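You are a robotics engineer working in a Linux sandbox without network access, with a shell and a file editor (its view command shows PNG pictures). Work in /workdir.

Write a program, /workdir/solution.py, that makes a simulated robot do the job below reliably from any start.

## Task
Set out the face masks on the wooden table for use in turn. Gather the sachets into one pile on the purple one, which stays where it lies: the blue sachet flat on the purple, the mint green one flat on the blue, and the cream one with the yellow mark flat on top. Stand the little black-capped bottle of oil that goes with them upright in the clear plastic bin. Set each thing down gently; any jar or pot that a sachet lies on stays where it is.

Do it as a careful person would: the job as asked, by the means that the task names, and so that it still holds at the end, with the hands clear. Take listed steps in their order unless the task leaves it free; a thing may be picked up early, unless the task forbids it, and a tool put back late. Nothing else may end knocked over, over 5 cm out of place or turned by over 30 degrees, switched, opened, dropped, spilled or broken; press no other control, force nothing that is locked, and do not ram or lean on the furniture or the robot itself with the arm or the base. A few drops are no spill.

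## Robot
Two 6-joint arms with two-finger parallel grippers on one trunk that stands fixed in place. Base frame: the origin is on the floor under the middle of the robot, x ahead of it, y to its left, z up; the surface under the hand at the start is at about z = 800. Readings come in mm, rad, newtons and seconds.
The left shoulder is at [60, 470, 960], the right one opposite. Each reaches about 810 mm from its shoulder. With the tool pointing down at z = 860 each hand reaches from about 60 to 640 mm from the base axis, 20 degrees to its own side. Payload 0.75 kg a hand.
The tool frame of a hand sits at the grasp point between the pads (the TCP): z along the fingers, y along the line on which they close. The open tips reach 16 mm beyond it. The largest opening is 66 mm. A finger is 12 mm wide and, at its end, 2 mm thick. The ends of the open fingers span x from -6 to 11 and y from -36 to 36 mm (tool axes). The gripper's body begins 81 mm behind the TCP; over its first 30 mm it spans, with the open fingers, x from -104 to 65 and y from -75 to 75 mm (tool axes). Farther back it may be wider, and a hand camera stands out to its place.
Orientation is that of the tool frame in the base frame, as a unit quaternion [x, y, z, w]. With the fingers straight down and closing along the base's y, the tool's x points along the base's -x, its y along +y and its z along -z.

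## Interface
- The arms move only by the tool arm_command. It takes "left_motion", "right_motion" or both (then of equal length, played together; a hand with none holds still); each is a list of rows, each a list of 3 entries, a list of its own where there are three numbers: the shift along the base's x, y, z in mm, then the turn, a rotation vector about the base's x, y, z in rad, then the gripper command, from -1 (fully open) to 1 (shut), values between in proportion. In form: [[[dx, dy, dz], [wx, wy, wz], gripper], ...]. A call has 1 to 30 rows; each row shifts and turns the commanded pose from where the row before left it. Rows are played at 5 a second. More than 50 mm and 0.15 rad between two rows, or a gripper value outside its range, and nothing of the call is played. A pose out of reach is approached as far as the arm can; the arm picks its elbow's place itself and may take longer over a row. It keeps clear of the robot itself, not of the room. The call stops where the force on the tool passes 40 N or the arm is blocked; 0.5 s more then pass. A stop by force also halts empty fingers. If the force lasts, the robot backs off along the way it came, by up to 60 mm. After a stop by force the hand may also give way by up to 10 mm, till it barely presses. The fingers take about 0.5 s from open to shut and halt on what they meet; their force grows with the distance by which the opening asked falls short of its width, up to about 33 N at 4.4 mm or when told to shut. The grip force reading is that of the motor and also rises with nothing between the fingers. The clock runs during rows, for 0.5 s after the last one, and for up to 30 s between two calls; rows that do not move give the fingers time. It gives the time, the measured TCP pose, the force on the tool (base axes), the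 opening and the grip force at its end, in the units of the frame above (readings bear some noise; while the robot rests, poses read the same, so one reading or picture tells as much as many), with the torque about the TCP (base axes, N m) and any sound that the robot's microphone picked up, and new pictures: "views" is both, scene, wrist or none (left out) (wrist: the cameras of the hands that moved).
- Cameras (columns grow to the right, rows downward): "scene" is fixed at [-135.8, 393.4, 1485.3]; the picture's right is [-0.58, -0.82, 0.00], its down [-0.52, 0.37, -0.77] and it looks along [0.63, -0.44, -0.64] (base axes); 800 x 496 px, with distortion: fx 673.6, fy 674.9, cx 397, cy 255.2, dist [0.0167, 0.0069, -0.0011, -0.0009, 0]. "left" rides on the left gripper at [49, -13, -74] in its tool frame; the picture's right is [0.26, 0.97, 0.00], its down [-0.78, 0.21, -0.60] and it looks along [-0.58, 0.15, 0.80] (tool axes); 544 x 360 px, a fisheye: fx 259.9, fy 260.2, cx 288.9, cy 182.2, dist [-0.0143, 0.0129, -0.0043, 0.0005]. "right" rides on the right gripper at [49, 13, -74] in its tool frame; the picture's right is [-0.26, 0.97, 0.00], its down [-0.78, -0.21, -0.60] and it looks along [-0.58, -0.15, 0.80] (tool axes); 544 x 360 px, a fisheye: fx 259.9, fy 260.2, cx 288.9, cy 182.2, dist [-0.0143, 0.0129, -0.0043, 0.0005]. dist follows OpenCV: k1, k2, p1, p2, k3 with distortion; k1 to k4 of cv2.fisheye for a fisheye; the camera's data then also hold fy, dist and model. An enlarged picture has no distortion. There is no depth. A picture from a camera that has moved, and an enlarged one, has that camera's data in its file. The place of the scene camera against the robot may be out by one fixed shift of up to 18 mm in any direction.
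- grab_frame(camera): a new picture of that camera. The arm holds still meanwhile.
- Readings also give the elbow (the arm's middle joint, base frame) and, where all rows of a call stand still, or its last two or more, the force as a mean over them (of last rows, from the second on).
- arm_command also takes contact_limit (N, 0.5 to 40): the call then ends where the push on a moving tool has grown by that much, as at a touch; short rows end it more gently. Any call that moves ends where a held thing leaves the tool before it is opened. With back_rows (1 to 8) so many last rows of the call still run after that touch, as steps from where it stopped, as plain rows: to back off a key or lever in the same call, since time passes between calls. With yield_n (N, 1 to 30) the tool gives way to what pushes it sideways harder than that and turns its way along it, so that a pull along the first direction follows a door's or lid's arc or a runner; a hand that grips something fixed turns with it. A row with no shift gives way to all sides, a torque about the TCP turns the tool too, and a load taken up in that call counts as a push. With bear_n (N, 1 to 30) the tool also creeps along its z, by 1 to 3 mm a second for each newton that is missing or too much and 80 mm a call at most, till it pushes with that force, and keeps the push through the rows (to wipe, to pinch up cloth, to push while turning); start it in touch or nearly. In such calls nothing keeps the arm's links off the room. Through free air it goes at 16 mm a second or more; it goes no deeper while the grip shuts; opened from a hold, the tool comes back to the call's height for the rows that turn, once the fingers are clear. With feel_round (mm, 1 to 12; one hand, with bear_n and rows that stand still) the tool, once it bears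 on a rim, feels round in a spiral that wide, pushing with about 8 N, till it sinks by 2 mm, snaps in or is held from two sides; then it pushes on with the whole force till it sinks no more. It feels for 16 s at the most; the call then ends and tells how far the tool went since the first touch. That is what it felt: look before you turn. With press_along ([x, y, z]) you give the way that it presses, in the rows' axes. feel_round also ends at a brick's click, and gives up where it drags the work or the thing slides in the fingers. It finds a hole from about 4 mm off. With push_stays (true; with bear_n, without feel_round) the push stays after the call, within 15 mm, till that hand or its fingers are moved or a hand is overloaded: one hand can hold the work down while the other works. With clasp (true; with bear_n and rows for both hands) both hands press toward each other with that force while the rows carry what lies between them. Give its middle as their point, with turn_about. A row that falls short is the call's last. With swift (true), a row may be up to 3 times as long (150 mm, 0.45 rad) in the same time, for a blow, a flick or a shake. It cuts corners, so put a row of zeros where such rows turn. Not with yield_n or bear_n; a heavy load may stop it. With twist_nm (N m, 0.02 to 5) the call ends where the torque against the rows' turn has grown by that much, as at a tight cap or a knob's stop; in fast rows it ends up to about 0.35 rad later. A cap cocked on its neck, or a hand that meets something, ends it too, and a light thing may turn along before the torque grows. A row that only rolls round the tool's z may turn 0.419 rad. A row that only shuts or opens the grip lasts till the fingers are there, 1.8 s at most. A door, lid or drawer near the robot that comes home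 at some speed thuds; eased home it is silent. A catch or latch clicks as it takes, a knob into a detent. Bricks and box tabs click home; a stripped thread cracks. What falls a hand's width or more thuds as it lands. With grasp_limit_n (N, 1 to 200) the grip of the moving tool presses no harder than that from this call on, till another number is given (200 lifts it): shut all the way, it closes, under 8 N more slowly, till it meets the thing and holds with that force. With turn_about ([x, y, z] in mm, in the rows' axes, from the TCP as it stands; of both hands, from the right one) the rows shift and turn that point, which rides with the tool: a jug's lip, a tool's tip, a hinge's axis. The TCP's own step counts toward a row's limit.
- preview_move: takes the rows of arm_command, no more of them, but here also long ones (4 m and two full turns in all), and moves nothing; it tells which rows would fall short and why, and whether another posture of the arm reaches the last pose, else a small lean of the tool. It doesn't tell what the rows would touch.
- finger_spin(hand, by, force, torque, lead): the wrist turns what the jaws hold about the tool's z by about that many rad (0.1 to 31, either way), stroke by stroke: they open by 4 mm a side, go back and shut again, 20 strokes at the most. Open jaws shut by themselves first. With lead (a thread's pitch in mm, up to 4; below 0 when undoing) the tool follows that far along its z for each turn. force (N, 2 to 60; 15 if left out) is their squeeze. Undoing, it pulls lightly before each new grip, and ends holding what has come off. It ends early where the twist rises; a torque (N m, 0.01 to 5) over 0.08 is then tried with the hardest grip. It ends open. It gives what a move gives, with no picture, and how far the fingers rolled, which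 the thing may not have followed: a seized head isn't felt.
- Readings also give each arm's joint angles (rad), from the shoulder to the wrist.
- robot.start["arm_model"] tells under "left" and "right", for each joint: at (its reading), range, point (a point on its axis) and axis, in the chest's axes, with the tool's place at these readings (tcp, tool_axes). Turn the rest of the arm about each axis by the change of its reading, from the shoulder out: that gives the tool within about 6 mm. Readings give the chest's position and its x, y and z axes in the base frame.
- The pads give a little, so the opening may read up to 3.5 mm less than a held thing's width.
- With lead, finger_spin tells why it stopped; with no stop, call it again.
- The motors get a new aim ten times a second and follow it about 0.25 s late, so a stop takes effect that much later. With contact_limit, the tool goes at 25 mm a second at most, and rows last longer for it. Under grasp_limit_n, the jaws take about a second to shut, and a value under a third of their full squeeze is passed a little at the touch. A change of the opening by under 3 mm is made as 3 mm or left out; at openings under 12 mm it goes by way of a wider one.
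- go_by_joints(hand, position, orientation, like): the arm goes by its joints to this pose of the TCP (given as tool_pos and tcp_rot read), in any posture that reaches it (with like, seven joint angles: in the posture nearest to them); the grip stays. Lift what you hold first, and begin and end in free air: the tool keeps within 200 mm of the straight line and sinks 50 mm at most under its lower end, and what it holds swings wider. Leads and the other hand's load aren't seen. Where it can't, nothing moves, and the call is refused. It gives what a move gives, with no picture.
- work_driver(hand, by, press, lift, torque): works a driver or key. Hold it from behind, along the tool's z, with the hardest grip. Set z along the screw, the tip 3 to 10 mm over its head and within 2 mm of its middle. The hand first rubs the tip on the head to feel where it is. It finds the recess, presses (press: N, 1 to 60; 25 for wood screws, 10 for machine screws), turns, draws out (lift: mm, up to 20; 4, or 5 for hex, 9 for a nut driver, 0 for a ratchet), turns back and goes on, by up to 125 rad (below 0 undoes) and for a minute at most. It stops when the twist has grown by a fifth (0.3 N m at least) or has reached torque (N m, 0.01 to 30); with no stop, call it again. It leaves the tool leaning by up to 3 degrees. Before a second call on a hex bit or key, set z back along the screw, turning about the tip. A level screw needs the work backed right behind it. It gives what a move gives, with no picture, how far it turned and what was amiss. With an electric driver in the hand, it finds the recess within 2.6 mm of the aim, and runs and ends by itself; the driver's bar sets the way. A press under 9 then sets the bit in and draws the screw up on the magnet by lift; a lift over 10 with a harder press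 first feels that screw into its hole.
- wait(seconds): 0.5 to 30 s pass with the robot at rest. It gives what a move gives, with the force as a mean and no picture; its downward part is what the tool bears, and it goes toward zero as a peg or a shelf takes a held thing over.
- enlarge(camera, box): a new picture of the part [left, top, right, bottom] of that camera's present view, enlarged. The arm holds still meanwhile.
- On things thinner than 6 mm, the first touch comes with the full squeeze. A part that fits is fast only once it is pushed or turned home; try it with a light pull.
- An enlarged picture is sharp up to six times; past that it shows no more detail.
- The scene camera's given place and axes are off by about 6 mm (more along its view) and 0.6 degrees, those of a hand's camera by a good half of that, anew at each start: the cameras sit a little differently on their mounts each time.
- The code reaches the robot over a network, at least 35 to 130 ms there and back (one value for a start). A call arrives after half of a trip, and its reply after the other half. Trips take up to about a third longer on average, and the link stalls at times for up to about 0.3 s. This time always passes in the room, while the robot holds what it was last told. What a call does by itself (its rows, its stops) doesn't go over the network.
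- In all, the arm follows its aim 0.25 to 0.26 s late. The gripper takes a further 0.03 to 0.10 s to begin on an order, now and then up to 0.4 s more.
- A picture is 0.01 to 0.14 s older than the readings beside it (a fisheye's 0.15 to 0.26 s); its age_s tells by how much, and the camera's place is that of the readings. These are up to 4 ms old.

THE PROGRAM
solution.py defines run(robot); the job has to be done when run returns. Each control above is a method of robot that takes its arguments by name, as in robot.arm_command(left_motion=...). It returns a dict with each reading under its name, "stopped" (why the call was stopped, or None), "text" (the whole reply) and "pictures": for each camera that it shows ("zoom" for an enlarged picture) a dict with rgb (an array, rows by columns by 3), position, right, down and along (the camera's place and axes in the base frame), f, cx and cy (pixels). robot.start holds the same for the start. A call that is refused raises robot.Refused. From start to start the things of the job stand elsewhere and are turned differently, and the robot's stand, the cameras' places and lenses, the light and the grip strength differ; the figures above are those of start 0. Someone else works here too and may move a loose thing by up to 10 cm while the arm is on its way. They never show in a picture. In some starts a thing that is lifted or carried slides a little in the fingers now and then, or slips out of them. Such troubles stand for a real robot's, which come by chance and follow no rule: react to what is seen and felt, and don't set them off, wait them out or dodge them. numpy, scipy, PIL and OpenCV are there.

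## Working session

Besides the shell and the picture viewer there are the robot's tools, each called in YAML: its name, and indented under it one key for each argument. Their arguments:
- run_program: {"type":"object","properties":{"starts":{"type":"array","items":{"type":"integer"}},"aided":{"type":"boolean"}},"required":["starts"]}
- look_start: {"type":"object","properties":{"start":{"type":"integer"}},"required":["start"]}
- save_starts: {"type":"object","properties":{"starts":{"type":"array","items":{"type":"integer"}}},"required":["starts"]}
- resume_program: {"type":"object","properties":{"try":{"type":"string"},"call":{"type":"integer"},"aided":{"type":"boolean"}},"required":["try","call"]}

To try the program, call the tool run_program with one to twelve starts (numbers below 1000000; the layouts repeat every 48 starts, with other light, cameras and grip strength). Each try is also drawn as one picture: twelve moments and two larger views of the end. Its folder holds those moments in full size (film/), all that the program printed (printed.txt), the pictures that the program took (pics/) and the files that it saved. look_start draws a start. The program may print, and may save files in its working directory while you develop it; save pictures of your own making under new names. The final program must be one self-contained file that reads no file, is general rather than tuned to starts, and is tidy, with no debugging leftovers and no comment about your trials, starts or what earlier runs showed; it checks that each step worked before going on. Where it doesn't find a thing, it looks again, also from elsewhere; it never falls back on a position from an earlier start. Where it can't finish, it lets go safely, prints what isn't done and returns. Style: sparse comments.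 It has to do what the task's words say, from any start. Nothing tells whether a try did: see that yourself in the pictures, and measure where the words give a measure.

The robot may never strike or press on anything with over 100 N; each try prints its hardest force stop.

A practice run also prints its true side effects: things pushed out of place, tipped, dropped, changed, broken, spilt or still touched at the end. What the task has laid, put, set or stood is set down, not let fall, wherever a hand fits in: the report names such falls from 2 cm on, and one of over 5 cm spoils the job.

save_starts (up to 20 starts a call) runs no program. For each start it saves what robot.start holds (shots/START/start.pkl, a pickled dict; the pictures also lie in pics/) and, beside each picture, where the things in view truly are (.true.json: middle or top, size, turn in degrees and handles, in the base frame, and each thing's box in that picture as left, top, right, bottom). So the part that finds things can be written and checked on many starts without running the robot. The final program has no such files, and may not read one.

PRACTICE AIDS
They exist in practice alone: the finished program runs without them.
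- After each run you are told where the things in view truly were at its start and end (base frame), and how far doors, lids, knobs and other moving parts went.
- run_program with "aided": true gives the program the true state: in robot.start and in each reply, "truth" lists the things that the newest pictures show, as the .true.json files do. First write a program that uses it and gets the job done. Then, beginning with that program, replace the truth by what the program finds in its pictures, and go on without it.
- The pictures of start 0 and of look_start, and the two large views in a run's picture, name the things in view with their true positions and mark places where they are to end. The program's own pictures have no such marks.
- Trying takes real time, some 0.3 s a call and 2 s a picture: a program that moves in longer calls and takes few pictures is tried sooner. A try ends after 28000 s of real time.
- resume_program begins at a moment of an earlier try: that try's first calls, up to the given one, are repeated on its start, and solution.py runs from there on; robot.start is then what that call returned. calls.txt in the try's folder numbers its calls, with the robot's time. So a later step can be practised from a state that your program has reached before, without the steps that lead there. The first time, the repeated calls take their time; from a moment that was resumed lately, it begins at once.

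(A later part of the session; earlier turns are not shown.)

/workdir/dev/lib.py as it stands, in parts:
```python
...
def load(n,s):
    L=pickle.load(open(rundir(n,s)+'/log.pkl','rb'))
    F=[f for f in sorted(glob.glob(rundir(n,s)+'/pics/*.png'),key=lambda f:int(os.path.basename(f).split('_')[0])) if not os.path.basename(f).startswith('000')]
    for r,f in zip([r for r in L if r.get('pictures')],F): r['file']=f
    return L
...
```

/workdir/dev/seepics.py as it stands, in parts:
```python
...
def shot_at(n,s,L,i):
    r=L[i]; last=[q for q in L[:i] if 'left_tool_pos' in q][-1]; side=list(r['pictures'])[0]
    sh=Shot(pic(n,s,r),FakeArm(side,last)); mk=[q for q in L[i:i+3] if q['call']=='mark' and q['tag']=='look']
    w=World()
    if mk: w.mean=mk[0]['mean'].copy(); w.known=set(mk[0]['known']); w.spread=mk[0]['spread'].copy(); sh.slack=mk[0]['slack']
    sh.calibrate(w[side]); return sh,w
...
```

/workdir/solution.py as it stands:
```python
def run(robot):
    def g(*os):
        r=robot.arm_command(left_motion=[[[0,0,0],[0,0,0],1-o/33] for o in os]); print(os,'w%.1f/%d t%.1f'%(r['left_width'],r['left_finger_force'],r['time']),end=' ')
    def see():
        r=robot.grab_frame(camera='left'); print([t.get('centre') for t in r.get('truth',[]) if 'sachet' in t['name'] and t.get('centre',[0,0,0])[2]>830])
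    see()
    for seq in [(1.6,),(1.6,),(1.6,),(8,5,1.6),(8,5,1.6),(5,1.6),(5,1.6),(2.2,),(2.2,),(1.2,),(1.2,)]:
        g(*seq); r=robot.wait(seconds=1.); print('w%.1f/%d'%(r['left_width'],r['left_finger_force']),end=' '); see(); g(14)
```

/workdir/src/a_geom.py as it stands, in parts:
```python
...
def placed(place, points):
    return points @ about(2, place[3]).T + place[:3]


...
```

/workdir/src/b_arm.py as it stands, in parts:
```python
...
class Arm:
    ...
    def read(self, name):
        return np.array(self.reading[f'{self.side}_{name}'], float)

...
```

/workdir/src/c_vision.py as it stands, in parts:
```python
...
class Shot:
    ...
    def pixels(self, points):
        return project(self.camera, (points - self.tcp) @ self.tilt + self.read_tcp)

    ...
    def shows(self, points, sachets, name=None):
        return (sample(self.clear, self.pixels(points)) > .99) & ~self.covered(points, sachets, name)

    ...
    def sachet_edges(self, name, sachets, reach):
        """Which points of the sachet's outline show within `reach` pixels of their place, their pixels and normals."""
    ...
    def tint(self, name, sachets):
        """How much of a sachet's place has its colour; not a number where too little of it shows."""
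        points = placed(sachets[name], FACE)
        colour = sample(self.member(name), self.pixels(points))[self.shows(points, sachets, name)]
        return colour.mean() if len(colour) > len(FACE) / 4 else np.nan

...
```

```bash
cd /workdir; cat dev/mk.sh dev/hook.py dev/spy.py dev/tlying.py dev/ed.py; cp -r src dev/src_039; dev/mk.sh dev/spy.py; python -c "import ast;ast.parse(open('solution.py').read())"; wc solution.py
```

```text
#!/bin/bash
cd /workdir; cat src/[a-y]_*.py "$@" dev/hook.py > solution.py; python -m py_compile solution.py


import pickle as _pk, time as _time, traceback as _tb
class _Tap:
    def __init__(s, robot):
        s._r = robot; s.start = robot.start; s.Refused = robot.Refused; s.log = []; s.n = 0; s.truth = robot.start.get('truth')
    def mark(s, tag, **kw): s.log.append(dict(call='mark', tag=tag, n=s.n, **kw))
    def __getattr__(s, name):
        f = getattr(s._r, name)
        def call(**kw):
            r = f(**kw); s.n += 1
            d = {k: v for k, v in r.items() if k != 'pictures'}
            d['pictures'] = {c: {k: v for k, v in p.items() if k != 'rgb'} for c, p in (r.get('pictures') or {}).items()}
            d.update(call=name, kw=kw, n=s.n); s.log.append(d)
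            if r.get('truth'): s.truth = r['truth']
            return r
        return call
_run = run
def run(robot):
    global TAP
    np.set_printoptions(suppress=True, precision=2, linewidth=200)
    TAP = _Tap(robot); TAP.mark('start', **{k: v for k, v in robot.start.items() if k not in ('pictures', 'arm_model', 'text')})
    try: _run(TAP)
    except Trouble as e: print('TROUBLE',TAP.n,e)
    except Exception: print(_tb.format_exc()[-900:])
    finally: import resource; print('M%d'%(resource.getrusage(0).ru_maxrss/1024),end=''); _pk.dump(TAP.log, open('log.pkl', 'wb'))


def _spy():
    S=type('S',(),{})()
    def wrapm(cls,name,before=None,after=None):
        f=getattr(cls,name)
        def g(self,*a,**k):
            if before: before(self,*a,**k)
            r=f(self,*a,**k)
            if after: after(self,r,*a,**k)
            return r
        setattr(cls,name,g)
    def look(self,r,arm,**kw):
        w=self.world
        TAP.mark('look',side=arm.side,kw=dict(kw),ok=r,mean=w.mean.copy(),known=set(w.known),slack=self.shots[-1].slack,spread=w.spread.copy())
        if kw.get('watch') and r<.5 and not kw.get('doubtful'): print('<%s%.2f?%d>'%(kw['watch'][:2],r,TAP.n),end='')
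    wrapm(Job,'look',after=look)
    wrapm(Job,'survey',after=lambda self,r: print('views',len(self.shots),end=''))
    def pick(self,name,g):
        print('\n'+name[:2],'%s%s f%d p%d'%(g.hold.side[0],'u' if g.hold.roll*OUTWARD[g.hold.side]<0 else 'd',round(g.angle/DEG)%180,round(g.pitch/DEG)),end=' ')
        TAP.mark('pick',name=name,grasp=tuple(g[1:]))
    wrapm(Job,'pick',pick)
    def lay(self,name,l):
        S.job=self; S.h=self.world['purple'][3]+l.turn; S.g=self.load; S.yaw=S.h-self.load.angle; S.first=True; S.off=l.offset
        print('>%+d p%d/%d s%d'%(round(wrap(S.h)/DEG),round(l.pitch/DEG),round(l.hang/DEG),l.slide)+' o%d'%round(norm(l.offset))*int(norm(l.offset)>0),end=' ')
    wrapm(Job,'lay',lay)
    def check(self,r,name):
        t=(self.world['purple']+self.world[self.piled[-2]])/2+np.r_[S.off,0]; e=((self.world[name]-t)[:3]@about(2,S.h))[:2]; tw=wrap(self.world[name][3]-S.yaw,np.pi)/DEG
        print('(%d %d t%d)'%(*e.round(),round(tw)),end=' ')
        if S.first: TAP.mark('laid',name=name,e=e,tw=tw,angle=S.g.angle,side=S.g.hold.side,roll=S.g.hold.roll)
        S.first=False
    wrapm(Job,'check_sachet',after=check)
    wrapm(Job,'take_bottle',lambda self,r: print('\nbottle %s p%d'%(r.hold.side[0],round(r.pitch/DEG)),end=' '),lambda self,_,r: print('w%.1f'%self.arms[r.hold.side].read('width'),end=' '))
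    wrapm(Arm,'lower',after=lambda self,r,*a: print('w%.1f dz%.0f'%(self.read('width'),r),end=' '))
    wrapm(Shot,'tint',after=lambda self,r,name,sa: print('T%.2f'%r,end=' ') if len(sa)==1 and not r<.2 else 0)
    _play=Arm.play
    def play(self,aims):
        if 'left the tool' in (self.reading.get('stopped') or '') and self.opening==PINCH: print('~%d'%TAP.n,end=' ')
        _play(self,aims)
    Arm.play=play
    wrapm(Arm,'pinch',after=lambda self,r: print('w%.1f/%d'%(self.read('width'),self.read('finger_force')),end=' '))
    wrapm(Job,'back_off',lambda self: print('@%d'%TAP.n,end=' '))
_spy()
exec(open('/workdir/dev/lib.py').read())
from multiprocessing import Pool
def one(s):
    W=truth(s); t0=time.time(); out='%2d'%s
    solids=[PLATFORM,Solid(W['bin'],BIN,16.,True),slab(W['purple']+[0,0,14,0])]+[cylinder(W[k],37,W[k][2]-802.5) for k in ORDER[1:]]
    spots=np.array([[x,y,TABLE] for x in np.arange(W['blue'][0]-60,720,15) for y in np.arange(-300,450,15)])
    goal=W['bin']+[0,0,BIN_FLOOR-BIN[2],0]
    for yaw in range(0,360,45):
        foot=np.r_[W['bottle'][:2],816,yaw*DEG]
        if clearance(placed(foot,np.array([[x,0,0] for x in range(0,84,8)])),solids)<12: foot[:2]-=40*level(foot[3])[:2]
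        c,r=plan_bottle(foot,goal,IN_THE_BIN,solids); k='D'
        if c>22:
            c2,r2,sp=plan_relay(foot,goal,spots,solids,())
            if c2<c: c,r,k=c2,r2,'R'
        out+=' | '+('%s %s%d p%d c%2d'%(k,r.hold.side[0],r.hold.roll>0,round(r.pitch/DEG),c) if r else '    ----    ')
    return out+' %ds'%(time.time()-t0)
if __name__=='__main__':
    with Pool(2) as p:
        for o in p.imap(one,[int(a) for a in sys.argv[1:]]): print(o,flush=True)
def sub(f,a,b,cnt=1):
    s=open(f).read(); assert s.count(a)>=1,(f,a); assert cnt==0 or s.count(a)==cnt,(f,a,s.count(a)); open(f,'w').write(s.replace(a,b))
def cut(f,a,b,new=''):
    s=open(f).read(); i=s.index(a); j=s.index(b,i); open(f,'w').write(s[:i]+new+s[j:])
A,B,V,W,X,D,J=['/workdir/src/'+n+'.py' for n in 'a_geom b_arm c_vision c_world c_x_search d_plan e_job'.split()]
 1556  8507 73387 solution.py
```

run_program:
  starts: [308,311,313,314,315,318,319,320,323,324,325,327]

```text
start 308: the program ran to its end; ended at 349 s after 194 calls; force stops 0; side effects: none; picture: runs/040_start308/film.png
truly, at the start (base frame, mm): oil dropper bottle middle [344.0, -10.0, 840.0], turned -90.0 degrees; clear organiser bin top [506.0, -200.0, 803.0], turned 69.0 degrees; face mask sachet middle [314.0, -150.0, 897.0], turned -90.0 degrees; face mask sachet middle [546.0, 29.0, 802.0], turned -33.0 degrees; face mask sachet middle [524.0, 200.0, 855.0], turned -90.0 degrees; face mask sachet middle [324.0, 130.0, 855.0], turned -90.0 degrees; clay mask jar middle [324.0, 130.0, 825.0], turned -90.0 degrees; lid middle [344.0, -10.0, 874.0], turned -90.0 degrees; cotton bud pot middle [314.0, -150.0, 847.0], turned -90.0 degrees; face cream jar middle [524.0, 200.0, 825.0], turned -90.0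 degrees; clear organiser bin middle [506.0, -200.0, 837.0], turned 69.0 degrees
truly, at the end (base frame, mm): oil dropper bottle middle [512.0, -201.0, 843.0], turned -95.0 degrees; clear organiser bin top [510.0, -206.0, 803.0], turned 69.0 degrees; face mask sachet middle [546.0, 23.0, 807.0]; face mask sachet middle [546.0, 29.0, 802.0], turned -33.0 degrees; face mask sachet middle [544.0, 39.0, 811.0]; face mask sachet middle [546.0, 32.0, 815.0]
views 8
bl ru f90 p20 w1.1/0 w1.9/1 >+25 p47/48 s0 (-2 -2 t-4) 
mi lu f90 p20 w1.6/1 w1.9/2 >-52 p57/58 s0 (-12 6 t-2) 
cr lu f90 p20 w1.9/2 w1.9/1 T0.21 >-32 p57/58 s0 (-1 0 t-4) 
bottle r p85 w31.1 w30.5 dz-2 Done: the sachets are piled and the bottle stands in the bin.
M244

start 311: the program ran to its end; ended at 312 s after 175 calls; force stops 0; side effects: none; picture: runs/040_start311/film.png
truly, at the start (base frame, mm): oil dropper bottle middle [348.0, -10.0, 840.0], turned -90.0 degrees; clear organiser bin top [519.0, -202.0, 803.0], turned 160.0 degrees; face mask sachet middle [318.0, -150.0, 897.0], turned -90.0 degrees; face mask sachet middle [577.0, 31.0, 802.0], turned -48.0 degrees; face mask sachet middle [528.0, 200.0, 855.0], turned -90.0 degrees; face mask sachet middle [328.0, 130.0, 855.0], turned -90.0 degrees; cotton bud pot middle [318.0, -150.0, 847.0], turned -90.0 degrees; lid middle [348.0, -10.0, 874.0], turned -90.0 degrees; clay mask jar middle [328.0, 130.0, 825.0], turned -90.0 degrees; face cream jar middle [528.0, 200.0, 825.0], turned -90.0 degrees; clear organiser bin middle [519.0, -202.0, 837.0], turned 160.0 degrees
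truly, at the end (base frame, mm): oil dropper bottle middle [522.0, -202.0, 843.0], turned -147.0 degrees; clear organiser bin top [519.0, -202.0, 803.0], turned 160.0 degrees; face mask sachet middle [572.0, 31.0, 807.0]; face mask sachet middle [577.0, 31.0, 802.0], turned -48.0 degrees; face mask sachet middle [574.0, 28.0, 811.0]; face mask sachet middle [567.0, 39.0, 815.0]
views 6
bl rd f0 p20 <bl0.45?28>w2.0/0 >+24 p38/39 s0 (-5 2 t1) 
mi lu f90 p20 w2.0/1 w1.0/1 >-50 p47/48 s0 (1 -2 t2) 
cr lu f90 p20 w1.9/3 w2.0/1 T0.21 >-20 p47/48 s0 (-12 6 t4) 
bottle r p85 w30.9 w30.9 dz-3 Done: the sachets are piled and the bottle stands in the bin.
M243

start 313: the program ran to its end; ended at 306 s after 182 calls; force stops 0; side effects: none; picture: runs/040_start313/film.png
truly, at the start (base frame, mm): oil dropper bottle middle [400.0, 31.0, 840.0], turned -90.0 degrees; clear organiser bin top [521.0, -185.0, 803.0], turned 5.0 degrees; face mask sachet middle [370.0, -109.0, 897.0], turned -90.0 degrees; face mask sachet middle [576.0, 20.0, 802.0], turned 179.0 degrees; face mask sachet middle [580.0, 241.0, 855.0], turned -90.0 degrees; face mask sachet middle [380.0, 171.0, 855.0], turned -90.0 degrees; cotton bud pot middle [370.0, -109.0, 847.0], turned -90.0 degrees; lid middle [400.0, 31.0, 874.0], turned -90.0 degrees; clay mask jar middle [380.0, 171.0, 825.0], turned -90.0 degrees; clear organiser bin middle [521.0, -185.0, 837.0], turned 5.0 degrees
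truly, at the end (base frame, mm): oil dropper bottle middle [519.0, -184.0, 843.0], turned -127.0 degrees; clear organiser bin top [521.0, -185.0, 803.0], turned 5.0 degrees; face mask sachet middle [571.0, 29.0, 807.0]; face mask sachet middle [576.0, 20.0, 802.0], turned 179.0 degrees; face mask sachet middle [572.0, 27.0, 811.0]; face mask sachet middle [573.0, 22.0, 815.0]
views 5
bl ru f90 p20 w1.9/2 w1.9/1 >+13 p47/48 s20 (-4 9 t3) 
mi lu f90 p20 w1.5/0 w1.5/1 >-71 p38/39 s0 (-4 -2 t-1) 
cr lu f90 p20 w1.9/1 w1.9/1 >-21 p47/48 s0 (-1 -1 t-8) 
bottle r p72 w30.8 w30.4 dz0 Done: the sachets are piled and the bottle stands in the bin.
M244

start 314: the program ran to its end; ended at 367 s after 210 calls; force stops 0; side effects: none; picture: runs/040_start314/film.png
truly, at the start (base frame, mm): oil dropper bottle middle [400.0, 149.0, 840.0], turned -90.0 degrees; clear organiser bin top [530.0, -41.0, 803.0], turned 0.0 degrees; face mask sachet middle [370.0, 9.0, 897.0], turned -90.0 degrees; face mask sachet middle [593.0, 180.0, 802.0], turned -56.0 degrees; face mask sachet middle [580.0, 359.0, 855.0], turned -90.0 degrees; face mask sachet middle [380.0, 289.0, 855.0], turned -90.0 degrees; cotton bud pot middle [370.0, 9.0, 847.0], turned -90.0 degrees; lid middle [400.0, 149.0, 874.0], turned -90.0 degrees; clay mask jar middle [380.0, 289.0, 825.0], turned -90.0 degrees; clear organiser bin middle [530.0, -41.0, 837.0], turned 0.0 degrees
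truly, at the end (base frame, mm): oil dropper bottle middle [537.0, -70.0, 843.0], turned -126.0 degrees; clear organiser bin top [529.0, -41.0, 803.0], turned 0.0 degrees; face mask sachet middle [588.0, 176.0, 807.0]; face mask sachet middle [593.0, 180.0, 802.0], turned -56.0 degrees; face mask sachet middle [590.0, 175.0, 811.0]; face mask sachet middle [593.0, 174.0, 815.0]; lid middle [380.0, 288.0, 848.0], turned -90.0 degrees; clay mask jar middle [380.0, 288.0, 825.0], turned -90.0 degrees; dial middle [-50.0, -720.0, 868.0], turned to 0.0 degrees (shut 0.0, open 355.0)
truly, parts that move: dial turns from 0 (shut) to 355 (open) degrees: 0 at the start, 0 to 0 on the way, 0 at the end
views 6
bl ld f0 p20 w1.7/0 >+21 p47/48 s0 (-6 -1 t0) 
mi lu f90 p20 w1.7/0 w1.7/0 >-59 p47/48 s0 (3 -1 t3) 
cr lu f90 p20 w1.4/1 w2.0/0 >-59 p38/39 s0 (3 -2 t0) 
bottle l p60 w30.2 w30.2 dz3 
bottle r p72 w30.2 w30.2 dz1 Done: the sachets are piled and the bottle stands in the bin.
M246

start 315: the program ran to its end; ended at 308 s after 176 calls; force stops 0; side effects: none; picture: runs/040_start315/film.png
truly, at the start (base frame, mm): oil dropper bottle middle [400.0, 53.0, 840.0], turned -90.0 degrees; clear organiser bin top [522.0, -181.0, 803.0], turned -162.0 degrees; face mask sachet middle [370.0, -87.0, 897.0], turned -90.0 degrees; face mask sachet middle [661.0, 93.0, 802.0], turned -156.0 degrees; face mask sachet middle [580.0, 263.0, 855.0], turned -90.0 degrees; face mask sachet middle [380.0, 193.0, 855.0], turned -90.0 degrees; cotton bud pot middle [370.0, -87.0, 847.0], turned -90.0 degrees; lid middle [400.0, 53.0, 874.0], turned -90.0 degrees; clear organiser bin middle [522.0, -181.0, 837.0], turned -162.0 degrees; clay mask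 jar middle [380.0, 193.0, 825.0], turned -90.0 degrees; face cream jar middle [580.0, 263.0, 825.0], turned -90.0 degrees
truly, at the end (base frame, mm): oil dropper bottle middle [523.0, -179.0, 843.0], turned -109.0 degrees; clear organiser bin top [522.0, -181.0, 803.0], turned -162.0 degrees; face mask sachet middle [665.0, 86.0, 807.0]; face mask sachet middle [661.0, 93.0, 802.0], turned -156.0 degrees; face mask sachet middle [667.0, 83.0, 811.0]; face mask sachet middle [664.0, 87.0, 815.0]; lid middle [380.0, 192.0, 848.0], turned -90.0 degrees
truly, parts that move: dial turns from 0 (shut) to 355 (open) degrees: 0 at the start, 0 to 0 on the way, 0 at the end
views 5
bl ld f0 p20 w2.0/2 ~34 Tnan >-2 p38/39 s0 (-2 -4 t-2) 
mi lu f90 p20 w1.6/1 w1.7/10 >-22 p47/48 s20 (-1 -2 t1) 
cr lu f90 p20 w1.2/0 w2.0/0 >-22 p47/48 s20 (0 -5 t-2) 
bottle r p72 w30.9 w30.6 dz0 Done: the sachets are piled and the bottle stands in the bin.
M246

start 318: the program ran to its end; ended at 321 s after 184 calls; force stops 0; side effects: none; picture: runs/040_start318/film.png
truly, at the start (base frame, mm): oil dropper bottle middle [343.0, -10.0, 840.0], turned -90.0 degrees; clear organiser bin top [486.0, -213.0, 803.0], turned 97.0 degrees; face mask sachet middle [313.0, -150.0, 897.0], turned -90.0 degrees; face mask sachet middle [531.0, -26.0, 802.0], turned 76.0 degrees; face mask sachet middle [523.0, 200.0, 855.0], turned -90.0 degrees; face mask sachet middle [323.0, 130.0, 855.0], turned -90.0 degrees; lid middle [343.0, -10.0, 874.0], turned -90.0 degrees; cotton bud pot middle [313.0, -150.0, 847.0], turned -90.0 degrees; clay mask jar middle [323.0, 130.0, 825.0], turned -90.0 degrees; face cream jar middle [523.0, 200.0, 825.0], turned -90.0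 degrees; clear organiser bin middle [486.0, -213.0, 837.0], turned 97.0 degrees
truly, at the end (base frame, mm): oil dropper bottle middle [488.0, -214.0, 843.0], turned -72.0 degrees; clear organiser bin top [486.0, -213.0, 803.0], turned 97.0 degrees; face mask sachet middle [536.0, -27.0, 807.0]; face mask sachet middle [531.0, -26.0, 802.0], turned 76.0 degrees; face mask sachet middle [534.0, -23.0, 811.0]; face mask sachet middle [535.0, -23.0, 815.0]; lid middle [488.0, -214.0, 877.0], turned -72.0 degrees
views 7
bl ru f90 p20 w2.2/0 w2.0/1 >+12 p57/58 s0 (4 -3 t-1) 
mi lu f90 p20 w2.0/0 w2.0/2 >-66 p38/39 s0 (-3 3 t4) 
cr lu f90 p20 <cr0.48?101>w2.0/0 w1.4/1 >-66 p38/39 s0 (-1 1 t3) 
bottle r p85 w31.1 w31.1 dz-2 Done: the sachets are piled and the bottle stands in the bin.
M246

start 319: the program ran to its end; ended at 340 s after 194 calls; force stops 0; side effects: none; picture: runs/040_start319/film.png
truly, at the start (base frame, mm): oil dropper bottle middle [300.0, -60.0, 840.0], turned -90.0 degrees; clear organiser bin top [436.0, -237.0, 803.0], turned -84.0 degrees; face mask sachet middle [270.0, -200.0, 897.0], turned -90.0 degrees; face mask sachet middle [570.0, -20.0, 802.0], turned -139.0 degrees; face mask sachet middle [480.0, 150.0, 855.0], turned -90.0 degrees; face mask sachet middle [280.0, 80.0, 855.0], turned -90.0 degrees; cotton bud pot middle [270.0, -200.0, 847.0], turned -90.0 degrees; lid middle [300.0, -60.0, 874.0], turned -90.0 degrees; clay mask jar middle [280.0, 80.0, 825.0], turned -90.0 degrees; clear organiser bin middle [436.0, -237.0, 837.0], turned -84.0 degrees; face cream jar middle [480.0, 150.0, 825.0], turned -90.0 degrees
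truly, at the end (base frame, mm): oil dropper bottle middle [437.0, -229.0, 843.0], turned -73.0 degrees; clear organiser bin top [436.0, -237.0, 803.0], turned -84.0 degrees; face mask sachet middle [579.0, -22.0, 807.0]; face mask sachet middle [570.0, -20.0, 802.0], turned -139.0 degrees; face mask sachet middle [582.0, -26.0, 811.0]; face mask sachet middle [570.0, -22.0, 815.0]; lid middle [437.0, -229.0, 877.0], turned -73.0 degrees; cotton bud pot middle [270.0, -199.0, 847.0], turned -90.0 degrees; clear organiser bin middle [436.0, -237.0, 837.0], turned -84.0 degrees
views 8
bl ru f102 p20 w1.3/2 w1.7/0 >+21 p47/48 s0 (1 2 t10) 
mi ru f78 p20 w1.3/1 w1.7/1 >+21 p47/48 s0 (1 -3 t-1) 
cr lu f90 p20 w1.0/0 w2.0/0 >-34 p47/48 s20 (-7 0 t-2) 
bottle r p85 w31.0 w31.0 dz-4 Done: the sachets are piled and the bottle stands in the bin.
M245

start 320: the program ran to its end; ended at 346 s after 181 calls; force stops 0; side effects: none; picture: runs/040_start320/film.png
truly, at the start (base frame, mm): oil dropper bottle middle [400.0, 110.0, 840.0], turned -90.0 degrees; clear organiser bin top [511.0, -128.0, 803.0], turned 2.0 degrees; face mask sachet middle [370.0, -30.0, 897.0], turned -90.0 degrees; face mask sachet middle [608.0, 88.0, 802.0], turned -169.0 degrees; face mask sachet middle [580.0, 320.0, 855.0], turned -90.0 degrees; face mask sachet middle [380.0, 250.0, 855.0], turned -90.0 degrees; cotton bud pot middle [370.0, -30.0, 847.0], turned -90.0 degrees; lid middle [400.0, 110.0, 874.0], turned -90.0 degrees; clay mask jar middle [380.0, 250.0, 825.0], turned -90.0 degrees; clear organiser bin middle [511.0, -128.0, 837.0], turned 2.0 degrees; face cream jar middle [580.0, 320.0, 825.0], turned -90.0 degrees
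truly, at the end (base frame, mm): oil dropper bottle middle [518.0, -129.0, 843.0], turned -141.0 degrees; clear organiser bin top [512.0, -128.0, 803.0], turned 2.0 degrees; face mask sachet middle [639.0, 72.0, 806.0]; face mask sachet middle [608.0, 88.0, 802.0], turned -169.0 degrees; face mask sachet middle [623.0, 78.0, 811.0]; face mask sachet middle [609.0, 82.0, 814.0]; lid middle [380.0, 249.0, 848.0], turned -90.0 degrees; clay mask jar middle [380.0, 249.0, 825.0], turned -90.0 degrees; lid middle [580.0, 318.0, 848.0], turned -90.0 degrees
truly, parts that move: dial turns from 0 (shut) to 355 (open) degrees: 0 at the start, 0 to 0 on the way, 0 at the end
views 5
bl lu f102 p20 w2.0/0 w2.0/3 >-14 p47/48 s0 o12 (23 -11 t-7) 
mi lu f90 p20 w2.0/1 w2.0/0 >-14 p47/48 s0 (-1 -2 t-3) 
cr lu f90 p20 w1.6/1 w2.0/0 >-14 p47/48 s0 (-9 -2 t-4) 
bottle r p60 w30.8 w30.8 dz3 Done: the sachets are piled and the bottle stands in the bin.
M245

start 323: the program ran to its end; ended at 349 s after 191 calls; force stops 0; side effects: none; picture: runs/040_start323/film.png
truly, at the start (base frame, mm): oil dropper bottle middle [283.0, -10.0, 840.0], turned -90.0 degrees; clear organiser bin top [419.0, -242.0, 803.0], turned 93.0 degrees; face mask sachet middle [253.0, -150.0, 897.0], turned -90.0 degrees; face mask sachet middle [476.0, -7.0, 802.0], turned -95.0 degrees; face mask sachet middle [463.0, 200.0, 855.0], turned -90.0 degrees; face mask sachet middle [263.0, 130.0, 855.0], turned -90.0 degrees; clay mask jar middle [263.0, 130.0, 825.0], turned -90.0 degrees; lid middle [283.0, -10.0, 874.0], turned -90.0 degrees; face cream jar middle [463.0, 200.0, 825.0], turned -90.0 degrees; cotton bud pot middle [253.0, -150.0, 847.0], turned -90.0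 degrees; clear organiser bin middle [419.0, -242.0, 837.0], turned 93.0 degrees
truly, at the end (base frame, mm): oil dropper bottle middle [423.0, -237.0, 843.0], turned -83.0 degrees; clear organiser bin top [419.0, -242.0, 803.0], turned 93.0 degrees; face mask sachet middle [475.0, -4.0, 807.0]; face mask sachet middle [476.0, -7.0, 802.0], turned -95.0 degrees; face mask sachet middle [476.0, -7.0, 811.0]; face mask sachet middle [479.0, -2.0, 815.0]; lid middle [423.0, -237.0, 877.0], turned -83.0 degrees; clear organiser bin middle [419.0, -242.0, 837.0], turned 93.0 degrees
views 7
bl rd f0 p20 <bl0.45?33>w1.9/0 >+18 p57/58 s0 (0 3 t1) 
mi lu f90 p20 w1.5/0 w1.5/0 >-108 p38/39 s0 (-2 1 t4) 
cr lu f78 p20 <cr0.36?98>Setback: the cream sachet is not where it was
@98 
cr lu f66 p20 <cr0.31?104>Setback: the cream sachet is not where it was
@104 
cr lu f90 p20 <cr0.43?110>w1.9/0 w1.5/1 >-108 p38/39 s0 (-4 0 t0) 
bottle r p85 w31.1 w30.4 dz-4 Done: the sachets are piled and the bottle stands in the bin.
M249

start 324: the program ran to its end; ended at 314 s after 176 calls; force stops 0; side effects: none; picture: runs/040_start324/film.png
truly, at the start (base frame, mm): oil dropper bottle middle [350.0, 169.0, 840.0], turned -90.0 degrees; clear organiser bin top [465.0, -15.0, 803.0], turned 2.0 degrees; face mask sachet middle [320.0, 29.0, 897.0], turned -90.0 degrees; face mask sachet middle [575.0, 256.0, 802.0], turned 72.0 degrees; face mask sachet middle [530.0, 379.0, 855.0], turned -90.0 degrees; face mask sachet middle [330.0, 309.0, 855.0], turned -90.0 degrees; cotton bud pot middle [320.0, 29.0, 847.0], turned -90.0 degrees; clear organiser bin middle [465.0, -15.0, 837.0], turned 2.0 degrees; lid middle [350.0, 169.0, 874.0], turned -90.0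 degrees; clay mask jar middle [330.0, 309.0, 825.0], turned -90.0 degrees
truly, at the end (base frame, mm): oil dropper bottle middle [465.0, 7.0, 843.0], turned -50.0 degrees; clear organiser bin top [465.0, -15.0, 803.0], turned 2.0 degrees; face mask sachet middle [574.0, 245.0, 807.0]; face mask sachet middle [575.0, 256.0, 802.0], turned 72.0 degrees; face mask sachet middle [575.0, 252.0, 811.0]; face mask sachet middle [575.0, 254.0, 815.0]; lid middle [330.0, 309.0, 848.0], turned -90.0 degrees; clay mask jar middle [330.0, 309.0, 825.0], turned -90.0 degrees; lid middle [530.0, 378.0, 848.0], turned -90.0 degrees; face cream jar middle [530.0, 378.0, 825.0], turned -90.0 degrees
views 8
bl ld f0 p20 w1.3/0 >+8 p57/68 s0 o12 (0 7 t3) 
mi lu f90 p20 w2.2/1 w2.0/0 >-102 p47/68 s0 (-4 0 t-5) 
cr lu f90 p20 w1.4/2 w2.0/1 >-102 p47/68 s0 (-2 -1 t-5) 
bottle l p72 w30.1 w30.1 dz3 Done: the sachets are piled and the bottle stands in the bin.
M246

start 325: the program ran to its end; ended at 313 s after 187 calls; force stops 0; side effects: none; picture: runs/040_start325/film.png
truly, at the start (base frame, mm): oil dropper bottle middle [400.0, 74.0, 840.0], turned -90.0 degrees; clear organiser bin top [522.0, -176.0, 803.0], turned 167.0 degrees; face mask sachet middle [370.0, -66.0, 897.0], turned -90.0 degrees; face mask sachet middle [609.0, 52.0, 802.0], turned 14.0 degrees; face mask sachet middle [580.0, 284.0, 855.0], turned -90.0 degrees; face mask sachet middle [380.0, 214.0, 855.0], turned -90.0 degrees; cotton bud pot middle [370.0, -66.0, 847.0], turned -90.0 degrees; lid middle [400.0, 74.0, 874.0], turned -90.0 degrees; clay mask jar middle [380.0, 214.0, 825.0], turned -90.0 degrees; clear organiser bin middle [522.0, -176.0, 837.0], turned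 167.0 degrees; face cream jar middle [580.0, 284.0, 825.0], turned -90.0 degrees
truly, at the end (base frame, mm): oil dropper bottle middle [529.0, -153.0, 843.0], turned -64.0 degrees; clear organiser bin top [522.0, -176.0, 803.0], turned 167.0 degrees; face mask sachet middle [602.0, 61.0, 807.0]; face mask sachet middle [609.0, 52.0, 802.0], turned 14.0 degrees; face mask sachet middle [607.0, 62.0, 811.0]; face mask sachet middle [606.0, 61.0, 815.0]; lid middle [380.0, 214.0, 848.0], turned -90.0 degrees; clay mask jar middle [380.0, 214.0, 825.0], turned -90.0 degrees
views 5
bl lu f102 p20 w1.2/1 w1.5/1 >-17 p47/48 s0 o13 (2 3 t11) 
mi lu f90 p20 w2.0/0 w2.0/0 >-57 p38/39 s0 (-4 3 t-3) 
cr lu f90 p20 w1.5/1 w1.5/1 >-57 p38/39 s0 (-6 1 t-3) 
bottle r p60 w30.8 w30.0 dz0 Done: the sachets are piled and the bottle stands in the bin.
M242

start 327: the program ran to its end; ended at 300 s after 178 calls; force stops 0; side effects: none; picture: runs/040_start327/film.png
truly, at the start (base frame, mm): oil dropper bottle middle [348.0, -10.0, 840.0], turned -90.0 degrees; clear organiser bin top [517.0, -160.0, 803.0], turned -95.0 degrees; face mask sachet middle [318.0, -150.0, 897.0], turned -90.0 degrees; face mask sachet middle [556.0, 58.0, 802.0], turned 127.0 degrees; face mask sachet middle [528.0, 200.0, 855.0], turned -90.0 degrees; face mask sachet middle [328.0, 130.0, 855.0], turned -90.0 degrees; clay mask jar middle [328.0, 130.0, 825.0], turned -90.0 degrees; cotton bud pot middle [318.0, -150.0, 847.0], turned -90.0 degrees; lid middle [348.0, -10.0, 874.0], turned -90.0 degrees; face cream jar middle [528.0, 200.0, 825.0], turned -90.0 degrees; clear organiser bin middle [517.0, -160.0, 837.0], turned -95.0 degrees
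truly, at the end (base frame, mm): oil dropper bottle middle [515.0, -159.0, 843.0], turned -84.0 degrees; clear organiser bin top [517.0, -160.0, 803.0], turned -95.0 degrees; face mask sachet middle [563.0, 53.0, 806.0]; face mask sachet middle [556.0, 58.0, 802.0], turned 127.0 degrees; face mask sachet middle [550.0, 69.0, 811.0]; face mask sachet middle [553.0, 63.0, 815.0]
views 6
bl ru f90 p20 w1.5/1 w2.0/4 >+36 p47/48 s20 (5 -3 t0) 
mi lu f90 p20 w1.8/0 w2.0/4 >-50 p57/58 s0 (-15 0 t1) 
cr lu f90 p20 w1.3/1 w1.7/1 >-50 p57/58 s0 (0 1 t-4) 
bottle r p85 w30.9 w30.9 dz-1 Done: the sachets are piled and the bottle stands in the bin.
M245
```

```bash
cd /workdir; cat dev/seepics.py; cat dev/lib.py | head -60; ls runs/040_start323/pics | head -60 | tr '\n' ' '
```

```text
exec(open('/workdir/dev/lib.py').read())
def shot_at(n,s,L,i):
    r=L[i]; last=[q for q in L[:i] if 'left_tool_pos' in q][-1]; side=list(r['pictures'])[0]
    sh=Shot(pic(n,s,r),FakeArm(side,last)); mk=[q for q in L[i:i+3] if q['call']=='mark' and q['tag']=='look']
    w=World()
    if mk: w.mean=mk[0]['mean'].copy(); w.known=set(mk[0]['known']); w.spread=mk[0]['spread'].copy(); sh.slack=mk[0]['slack']
    sh.calibrate(w[side]); return sh,w
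def drawn_on(sh,w,label=''):
    im=sh.camera['rgb'].astype(float); im=np.clip(im*115/im[im.sum(2)>20].mean(),0,255).astype(np.uint8).copy()
    for k,p in w.sachets.items():
        for u in sh.pixels(placed(p,EDGE)): cv2.circle(im,tuple(int(round(v)) for v in np.clip(u,-99,999)),1,{'purple':(255,0,255),'blue':(0,0,255),'mint':(0,255,0),'cream':(255,128,0)}[k],-1)
    cv2.putText(im,label,(5,20),0,.7,(255,255,0),2); return im
if __name__=='__main__':
    n,s=int(sys.argv[1]),int(sys.argv[2]); L=load(n,s); want=[int(a) for a in sys.argv[3:]]
    I=[i for i,r in enumerate(L) if r.get('file') and list(r['pictures'])[0] in SHOULDER]; print([L[i]['n'] for i in I])
    show([drawn_on(*shot_at(n,s,L,i),str(L[i]['n'])) for i in I if L[i]['n'] in want],'a',cols=3,scale=.9)
import glob,json,pickle,time,os,sys
for f in sorted(glob.glob('/workdir/src/[a-y]_*.py')): exec(compile(open(f).read(),f,'exec'))
np.set_printoptions(suppress=True,precision=2,linewidth=170)
def name_truth(T):
    o={}; S=sorted({(tuple(t['centre']),t['yaw']) for t in T if t['name']=='face mask sachet' and 'centre' in t and 'yaw' in t})
    for c,y in S:
        n='blue' if c[2]>880 else 'purple' if c[2]<820 else 'mint' if 'cream' in o else 'cream'
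        o[n]=np.array([c[0],c[1],c[2]+.5,np.radians(y+90)])
    for t in T:
        if 'centre' not in t: continue
        if t['name']=='oil dropper bottle': o['bottle']=np.array([*t['centre'],0.])
        if t['name']=='clear organiser bin': o['bin']=np.array([*t['centre'],np.radians(t['yaw']+90)])
    return o
def truth(s):
    T=[]
    for c in ['scene','left','right']: T+=[t for t in json.load(open(f'/workdir/shots/{s%48}/pics/000_{c}.true.json'))['things'] if 'centre' in t]
    return name_truth(T)
def start(s): return pickle.load(open(f'/workdir/shots/{s}/start.pkl','rb'))
def show(ims,name,cols=2,scale=1,gain=1):
    ims=[np.clip(i.astype(float)*gain,0,255).astype(np.uint8) for i in ims]
    ims=[np.dstack([i]*3) if i.ndim==2 else i for i in ims]
    H=max(i.shape[0] for i in ims); W=max(i.shape[1] for i in ims)
    ims=[cv2.copyMakeBorder(i,0,H-i.shape[0],0,W-i.shape[1],cv2.BORDER_CONSTANT) for i in ims]
    while len(ims)%cols: ims.append(ims[0]*0)
    im=np.vstack([np.hstack(ims[i:i+cols]) for i in range(0,len(ims),cols)])
    if scale!=1: im=cv2.resize(im,None,fx=scale,fy=scale,interpolation=cv2.INTER_AREA)
    cv2.imwrite(f'/workdir/view/{name}.png',im[:,:,::-1])
def rundir(n,s): return f'/workdir/runs/{int(n):03d}_start{s}'
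def load(n,s):
    L=pickle.load(open(rundir(n,s)+'/log.pkl','rb'))
    F=[f for f in sorted(glob.glob(rundir(n,s)+'/pics/*.png'),key=lambda f:int(os.path.basename(f).split('_')[0])) if not os.path.basename(f).startswith('000')]
    for r,f in zip([r for r in L if r.get('pictures')],F): r['file']=f
    return L
def pic(n,s,rec,key=None):
    key=key or list(rec['pictures'])[0]
    c=dict(rec['pictures'][key]); c['rgb']=cv2.imread(rec['file'])[:,:,::-1].copy(); return c
class FakeArm(Arm):
    def __init__(s,side,reading): s.side=side; s.reading=reading
def shots_of(n,s):
    L=load(n,s); out=[]; last=None
    for i,r in enumerate(L):
        if 'left_tool_pos' in r: last=r
        if r['call'] in('grab_frame','enlarge'):
            nx=L[i+1] if i+1<len(L) and L[i+1]['call']=='mark' else {}
            out.append((r,last,nx))
    return out
def scatter(series,title='',W=520,H=340,xl=None,yl=None):
    im=np.full((H,W,3),255,np.uint8); A=np.concatenate([np.array(p,float).reshape(-1,2) for p,c in series])
    xl=xl or (A[:,0].min(),A[:,0].max()+1e-9); yl=yl or (A[:,1].min(),A[:,1].max()+1e-9)
    f=lambda x,y:(int(40+(x-xl[0])/(xl[1]-xl[0])*(W-50)),int(H-20-(y-yl[0])/(yl[1]-yl[0])*(H-40)))
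    for t in np.linspace(0,1,6):
        x=xl[0]+t*(xl[1]-xl[0]); y=yl[0]+t*(yl[1]-yl[0])
        cv2.line(im,f(x,yl[0]),f(x,yl[1]),(225,)*3); cv2.line(im,f(xl[0],y),f(xl[1],y),(225,)*3)
        cv2.putText(im,'%.3g'%x,(f(x,0)[0]-14,H-5),0,.38,(0,0,0)); cv2.putText(im,'%.3g'%y,(1,f(0,y)[1]+4),0,.38,(0,0,0))
    for p,c in series:
        for x,y in np.array(p,float).reshape(-1,2): cv2.circle(im,f(x,y),2,c,-1)
    cv2.putText(im,title,(45,14),0,.5,(0,0,0)); return im
def why(hold,way,solids):
    way=refine(way,20,.15); j,span=inverse(hold.side,*poses(hold,way))
    elbow,wrist,axes=links(hold.side,j); tcp=wrist+HAND*axes[...,2]
000_left.json 000_left.png 000_right.json 000_right.png 000_scene.json 000_scene.png 007_left.json 007_left.png 011_left.json 011_left.png 015_left.json 015_left.png 020_right.json 020_right.png 024_right.json 024_right.png 028_right.json 028_right.png 033_left.json 033_left.png 039_right.json 039_right.png 042_right.json 042_right.png 046_right.json 046_right.png 057_right.json 057_right.png 060_right.json 060_right.png 064_right.json 064_right.png 074_right.json 074_right.png 079_left.json 079_left.png 083_left.json 083_left.png 088_left.json 088_left.png 103_left.json 103_left.png 106_left.json 106_left.png 110_left.json 110_left.png 118_left.json 118_left.png 122_left.json 122_left.png 125_left.json 125_left.png 129_left.json 129_left.png 132_left.json 132_left.png 136_left.json 136_left.png 139_left.json 139_left.png 
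```

```bash
cd /workdir; export OMP_NUM_THREADS=1 OPENBLAS_NUM_THREADS=1; python dev/seepics.py 40 323 92 98 104 110 113 117
```

```text
[6, 9, 12, 16, 19, 22, 26, 30, 33, 36, 44, 47, 50, 58, 62, 65, 70, 82, 85, 88, 95, 98, 101, 104, 107, 110, 113, 116, 128, 131, 134, 141, 145, 148, 151, 154, 157, 161, 169, 190]
```

View /workdir/view/a.png

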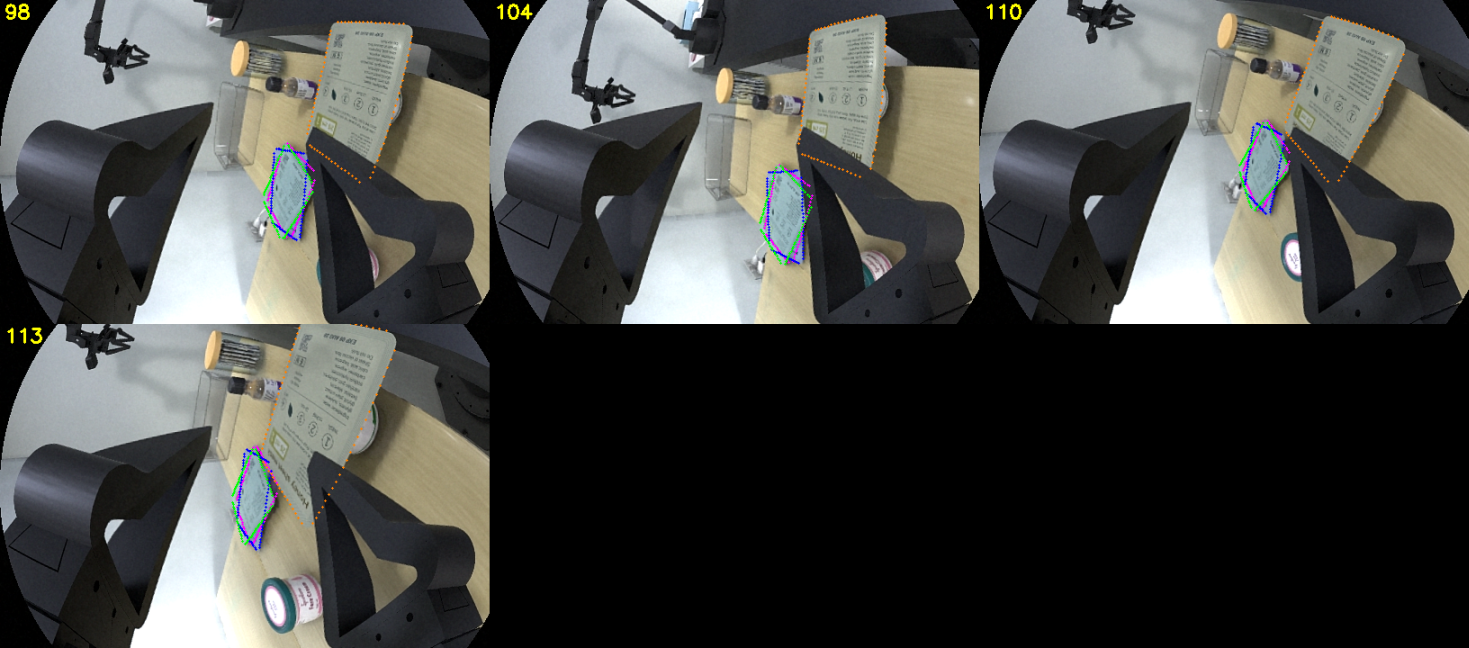

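```bash
cd /workdir; export OMP_NUM_THREADS=1 OPENBLAS_NUM_THREADS=1; cat > dev/fitstat.py <<'E'
exec(open('/workdir/dev/seepics.py').read().split("if __name__")[0])
for a in sys.argv[1:]:
    n,s=map(int,a.split(':')); L=load(n,s)
    for i,r in enumerate(L):
        if r.get('file') and list(r['pictures'])[0] in SHOULDER:
            mk=[q for q in L[i:i+3] if q['call']=='mark' and q['tag']=='look']
            if not mk or not mk[0]['kw'].get('watch') or mk[0]['ok']>.6 or mk[0]['kw'].get('doubtful'): continue
            sh,w=shot_at(n,s,L,i); name=mk[0]['kw']['watch']
            if name not in w.known: print(s,r['n'],'unknown'); continue
            f,px,nr=sh.sachet_edges(name,w.sachets,3); miss=((sh.pixels(placed(w[name],EDGE[f]))-px)*nr).sum(1)
            vis=sh.shows(placed(w[name],EDGE),w.sachets,name)
            print(s,r['n'],name,'%.2f'%mk[0]['ok'],'vis',np.bincount(SIDE,vis),'found',np.bincount(SIDE[f],minlength=4),'fit',np.bincount(SIDE[f[abs(miss)<1.2]],minlength=4),'tint %.2f'%sh.tint(name,w.sachets))
E
python dev/fitstat.py $(ls -d runs/040_* runs/036_* runs/035_* | sed 's/runs.0*\([0-9]*\)_start/\1:/') 2>&1 | tail -50
```

```text
197 96 cream 0.51 vis [17. 24. 16.  0.] found [ 0 19 14  0] fit [ 0 19 10  0] tint 0.94
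197 99 cream 0.53 vis [17. 24. 12. 17.] found [ 0 19  5 13] fit [ 0 19  5 13] tint 0.97
199 107 cream 0.49 vis [17. 24. 18.  0.] found [ 4 16 13  0] fit [ 3 16 10  0] tint 0.96
199 110 cream 0.57 vis [ 6. 24. 14. 16.] found [ 0 17  3 16] fit [ 0 16  3 15] tint 0.97
207 28 blue 0.50 vis [10. 14. 13. 17.] found [ 6 11  7  6] fit [ 6 11  7  3] tint 0.85
208 93 mint 0.49 vis [15. 24. 22. 17.] found [ 3 22 15 17] fit [ 2 10  7 17] tint 0.51
208 127 cream 0.49 vis [14. 24. 22. 17.] found [10 24 12 17] fit [10 14 12  3] tint 0.76
192 50 purple 0.57 vis [10. 24.  0. 14.] found [ 6 18  0  0] fit [ 6 18  0  0] tint 0.68
211 122 cream 0.57 vis [17. 24. 17.  2.] found [ 0 22 14  1] fit [ 0 22 12  0] tint 0.96
214 27 blue 0.00 vis [ 2. 24. 17. 17.] found [0 0 0 0] fit [0 0 0 0] tint 0.69
214 102 cream 0.45 vis [17. 24. 17.  2.] found [ 0 18 11  1] fit [ 0 18  9  0] tint 0.95
226 46 purple 0.59 vis [17. 24. 24. 17.] found [10  0 24 14] fit [10  0 24 14] tint 0.69
240 122 unknown
308 112 cream 0.53 vis [17. 24. 17.  1.] found [ 0 19 14  0] fit [ 0 19 12  0] tint 0.95
308 115 cream 0.55 vis [11. 24. 13. 16.] found [ 0 18  4 14] fit [ 0 18  4 13] tint 0.96
311 28 blue 0.45 vis [10. 16. 15. 17.] found [ 7 14  6  7] fit [ 7 14  6  2] tint 0.83
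311 92 cream 0.53 vis [17. 24. 17.  1.] found [ 0 20 13  0] fit [ 0 20 11  0] tint 0.96
311 95 cream 0.55 vis [17. 24. 13. 17.] found [ 0 19  5 15] fit [ 0 19  5 15] tint 0.98
318 98 mint 0.52 vis [17. 24. 24. 17.] found [ 8 18 23  7] fit [ 8  5 22  7] tint 0.54
318 101 cream 0.48 vis [17. 24. 17.  2.] found [ 0 19 12  0] fit [ 0 19 10  0] tint 0.94
318 104 cream 0.59 vis [ 9. 24. 13. 17.] found [ 2 18  5 15] fit [ 2 16  5 14] tint 0.97
319 111 cream 0.54 vis [17. 24. 18.  2.] found [ 0 20 14  1] fit [ 0 20 12  1] tint 0.94
323 33 blue 0.45 vis [10. 17. 14. 17.] found [ 6 15  3  4] fit [ 6 15  3  2] tint 0.81
323 98 cream 0.36 vis [17. 22. 19.  0.] found [ 0 13 10  0] fit [ 0 13  8  0] tint 0.95
323 104 cream 0.31 vis [17. 20. 22.  0.] found [ 0 10  9  0] fit [ 0 10  8  0] tint 0.96
323 110 cream 0.43 vis [17. 24. 17.  0.] found [ 0 17 12  0] fit [ 0 17  8  0] tint 0.95
323 113 cream 0.55 vis [ 5. 24. 14. 17.] found [ 0 17  4 14] fit [ 0 17  3 14] tint 0.98
327 97 cream 0.54 vis [17. 24. 17.  1.] found [ 0 21 14  0] fit [ 0 21 11  0] tint 0.95
```

```bash
cd /workdir; export OMP_NUM_THREADS=1 OPENBLAS_NUM_THREADS=1; ls -d runs/*start214; cat runs/036_start214/printed.txt; python dev/seepics.py 36 214 21 24 27 30 33 36 | cut -c1-100
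```

```text
runs/036_start214
views 6
bl ru f90 p20 <bl0.00?27>Setback: the blue sachet is not where it was
@27 
bl rd f0 p20 w1.7/1 >+15 p38/39 s20 (-2 -15 t-19) 
mi lu f90 p20 w1.4/1 w1.2/0 >-60 p57/58 s20 (-1 -3 t3) 
cr lu f90 p20 <cr0.45?102>w1.9/1 w1.9/1 >-20 p47/48 s0 (-6 -2 t-1) 
bottle r p85 w31.2 w31.2 dz-4 Done: the sachets are piled and the bottle stands in the bin.
M246[6, 9, 12, 16, 19, 23, 27, 30, 33, 36, 39, 47, 50, 53, 61, 65, 68, 73, 85, 88, 91, 99, 102, 105, 108
```

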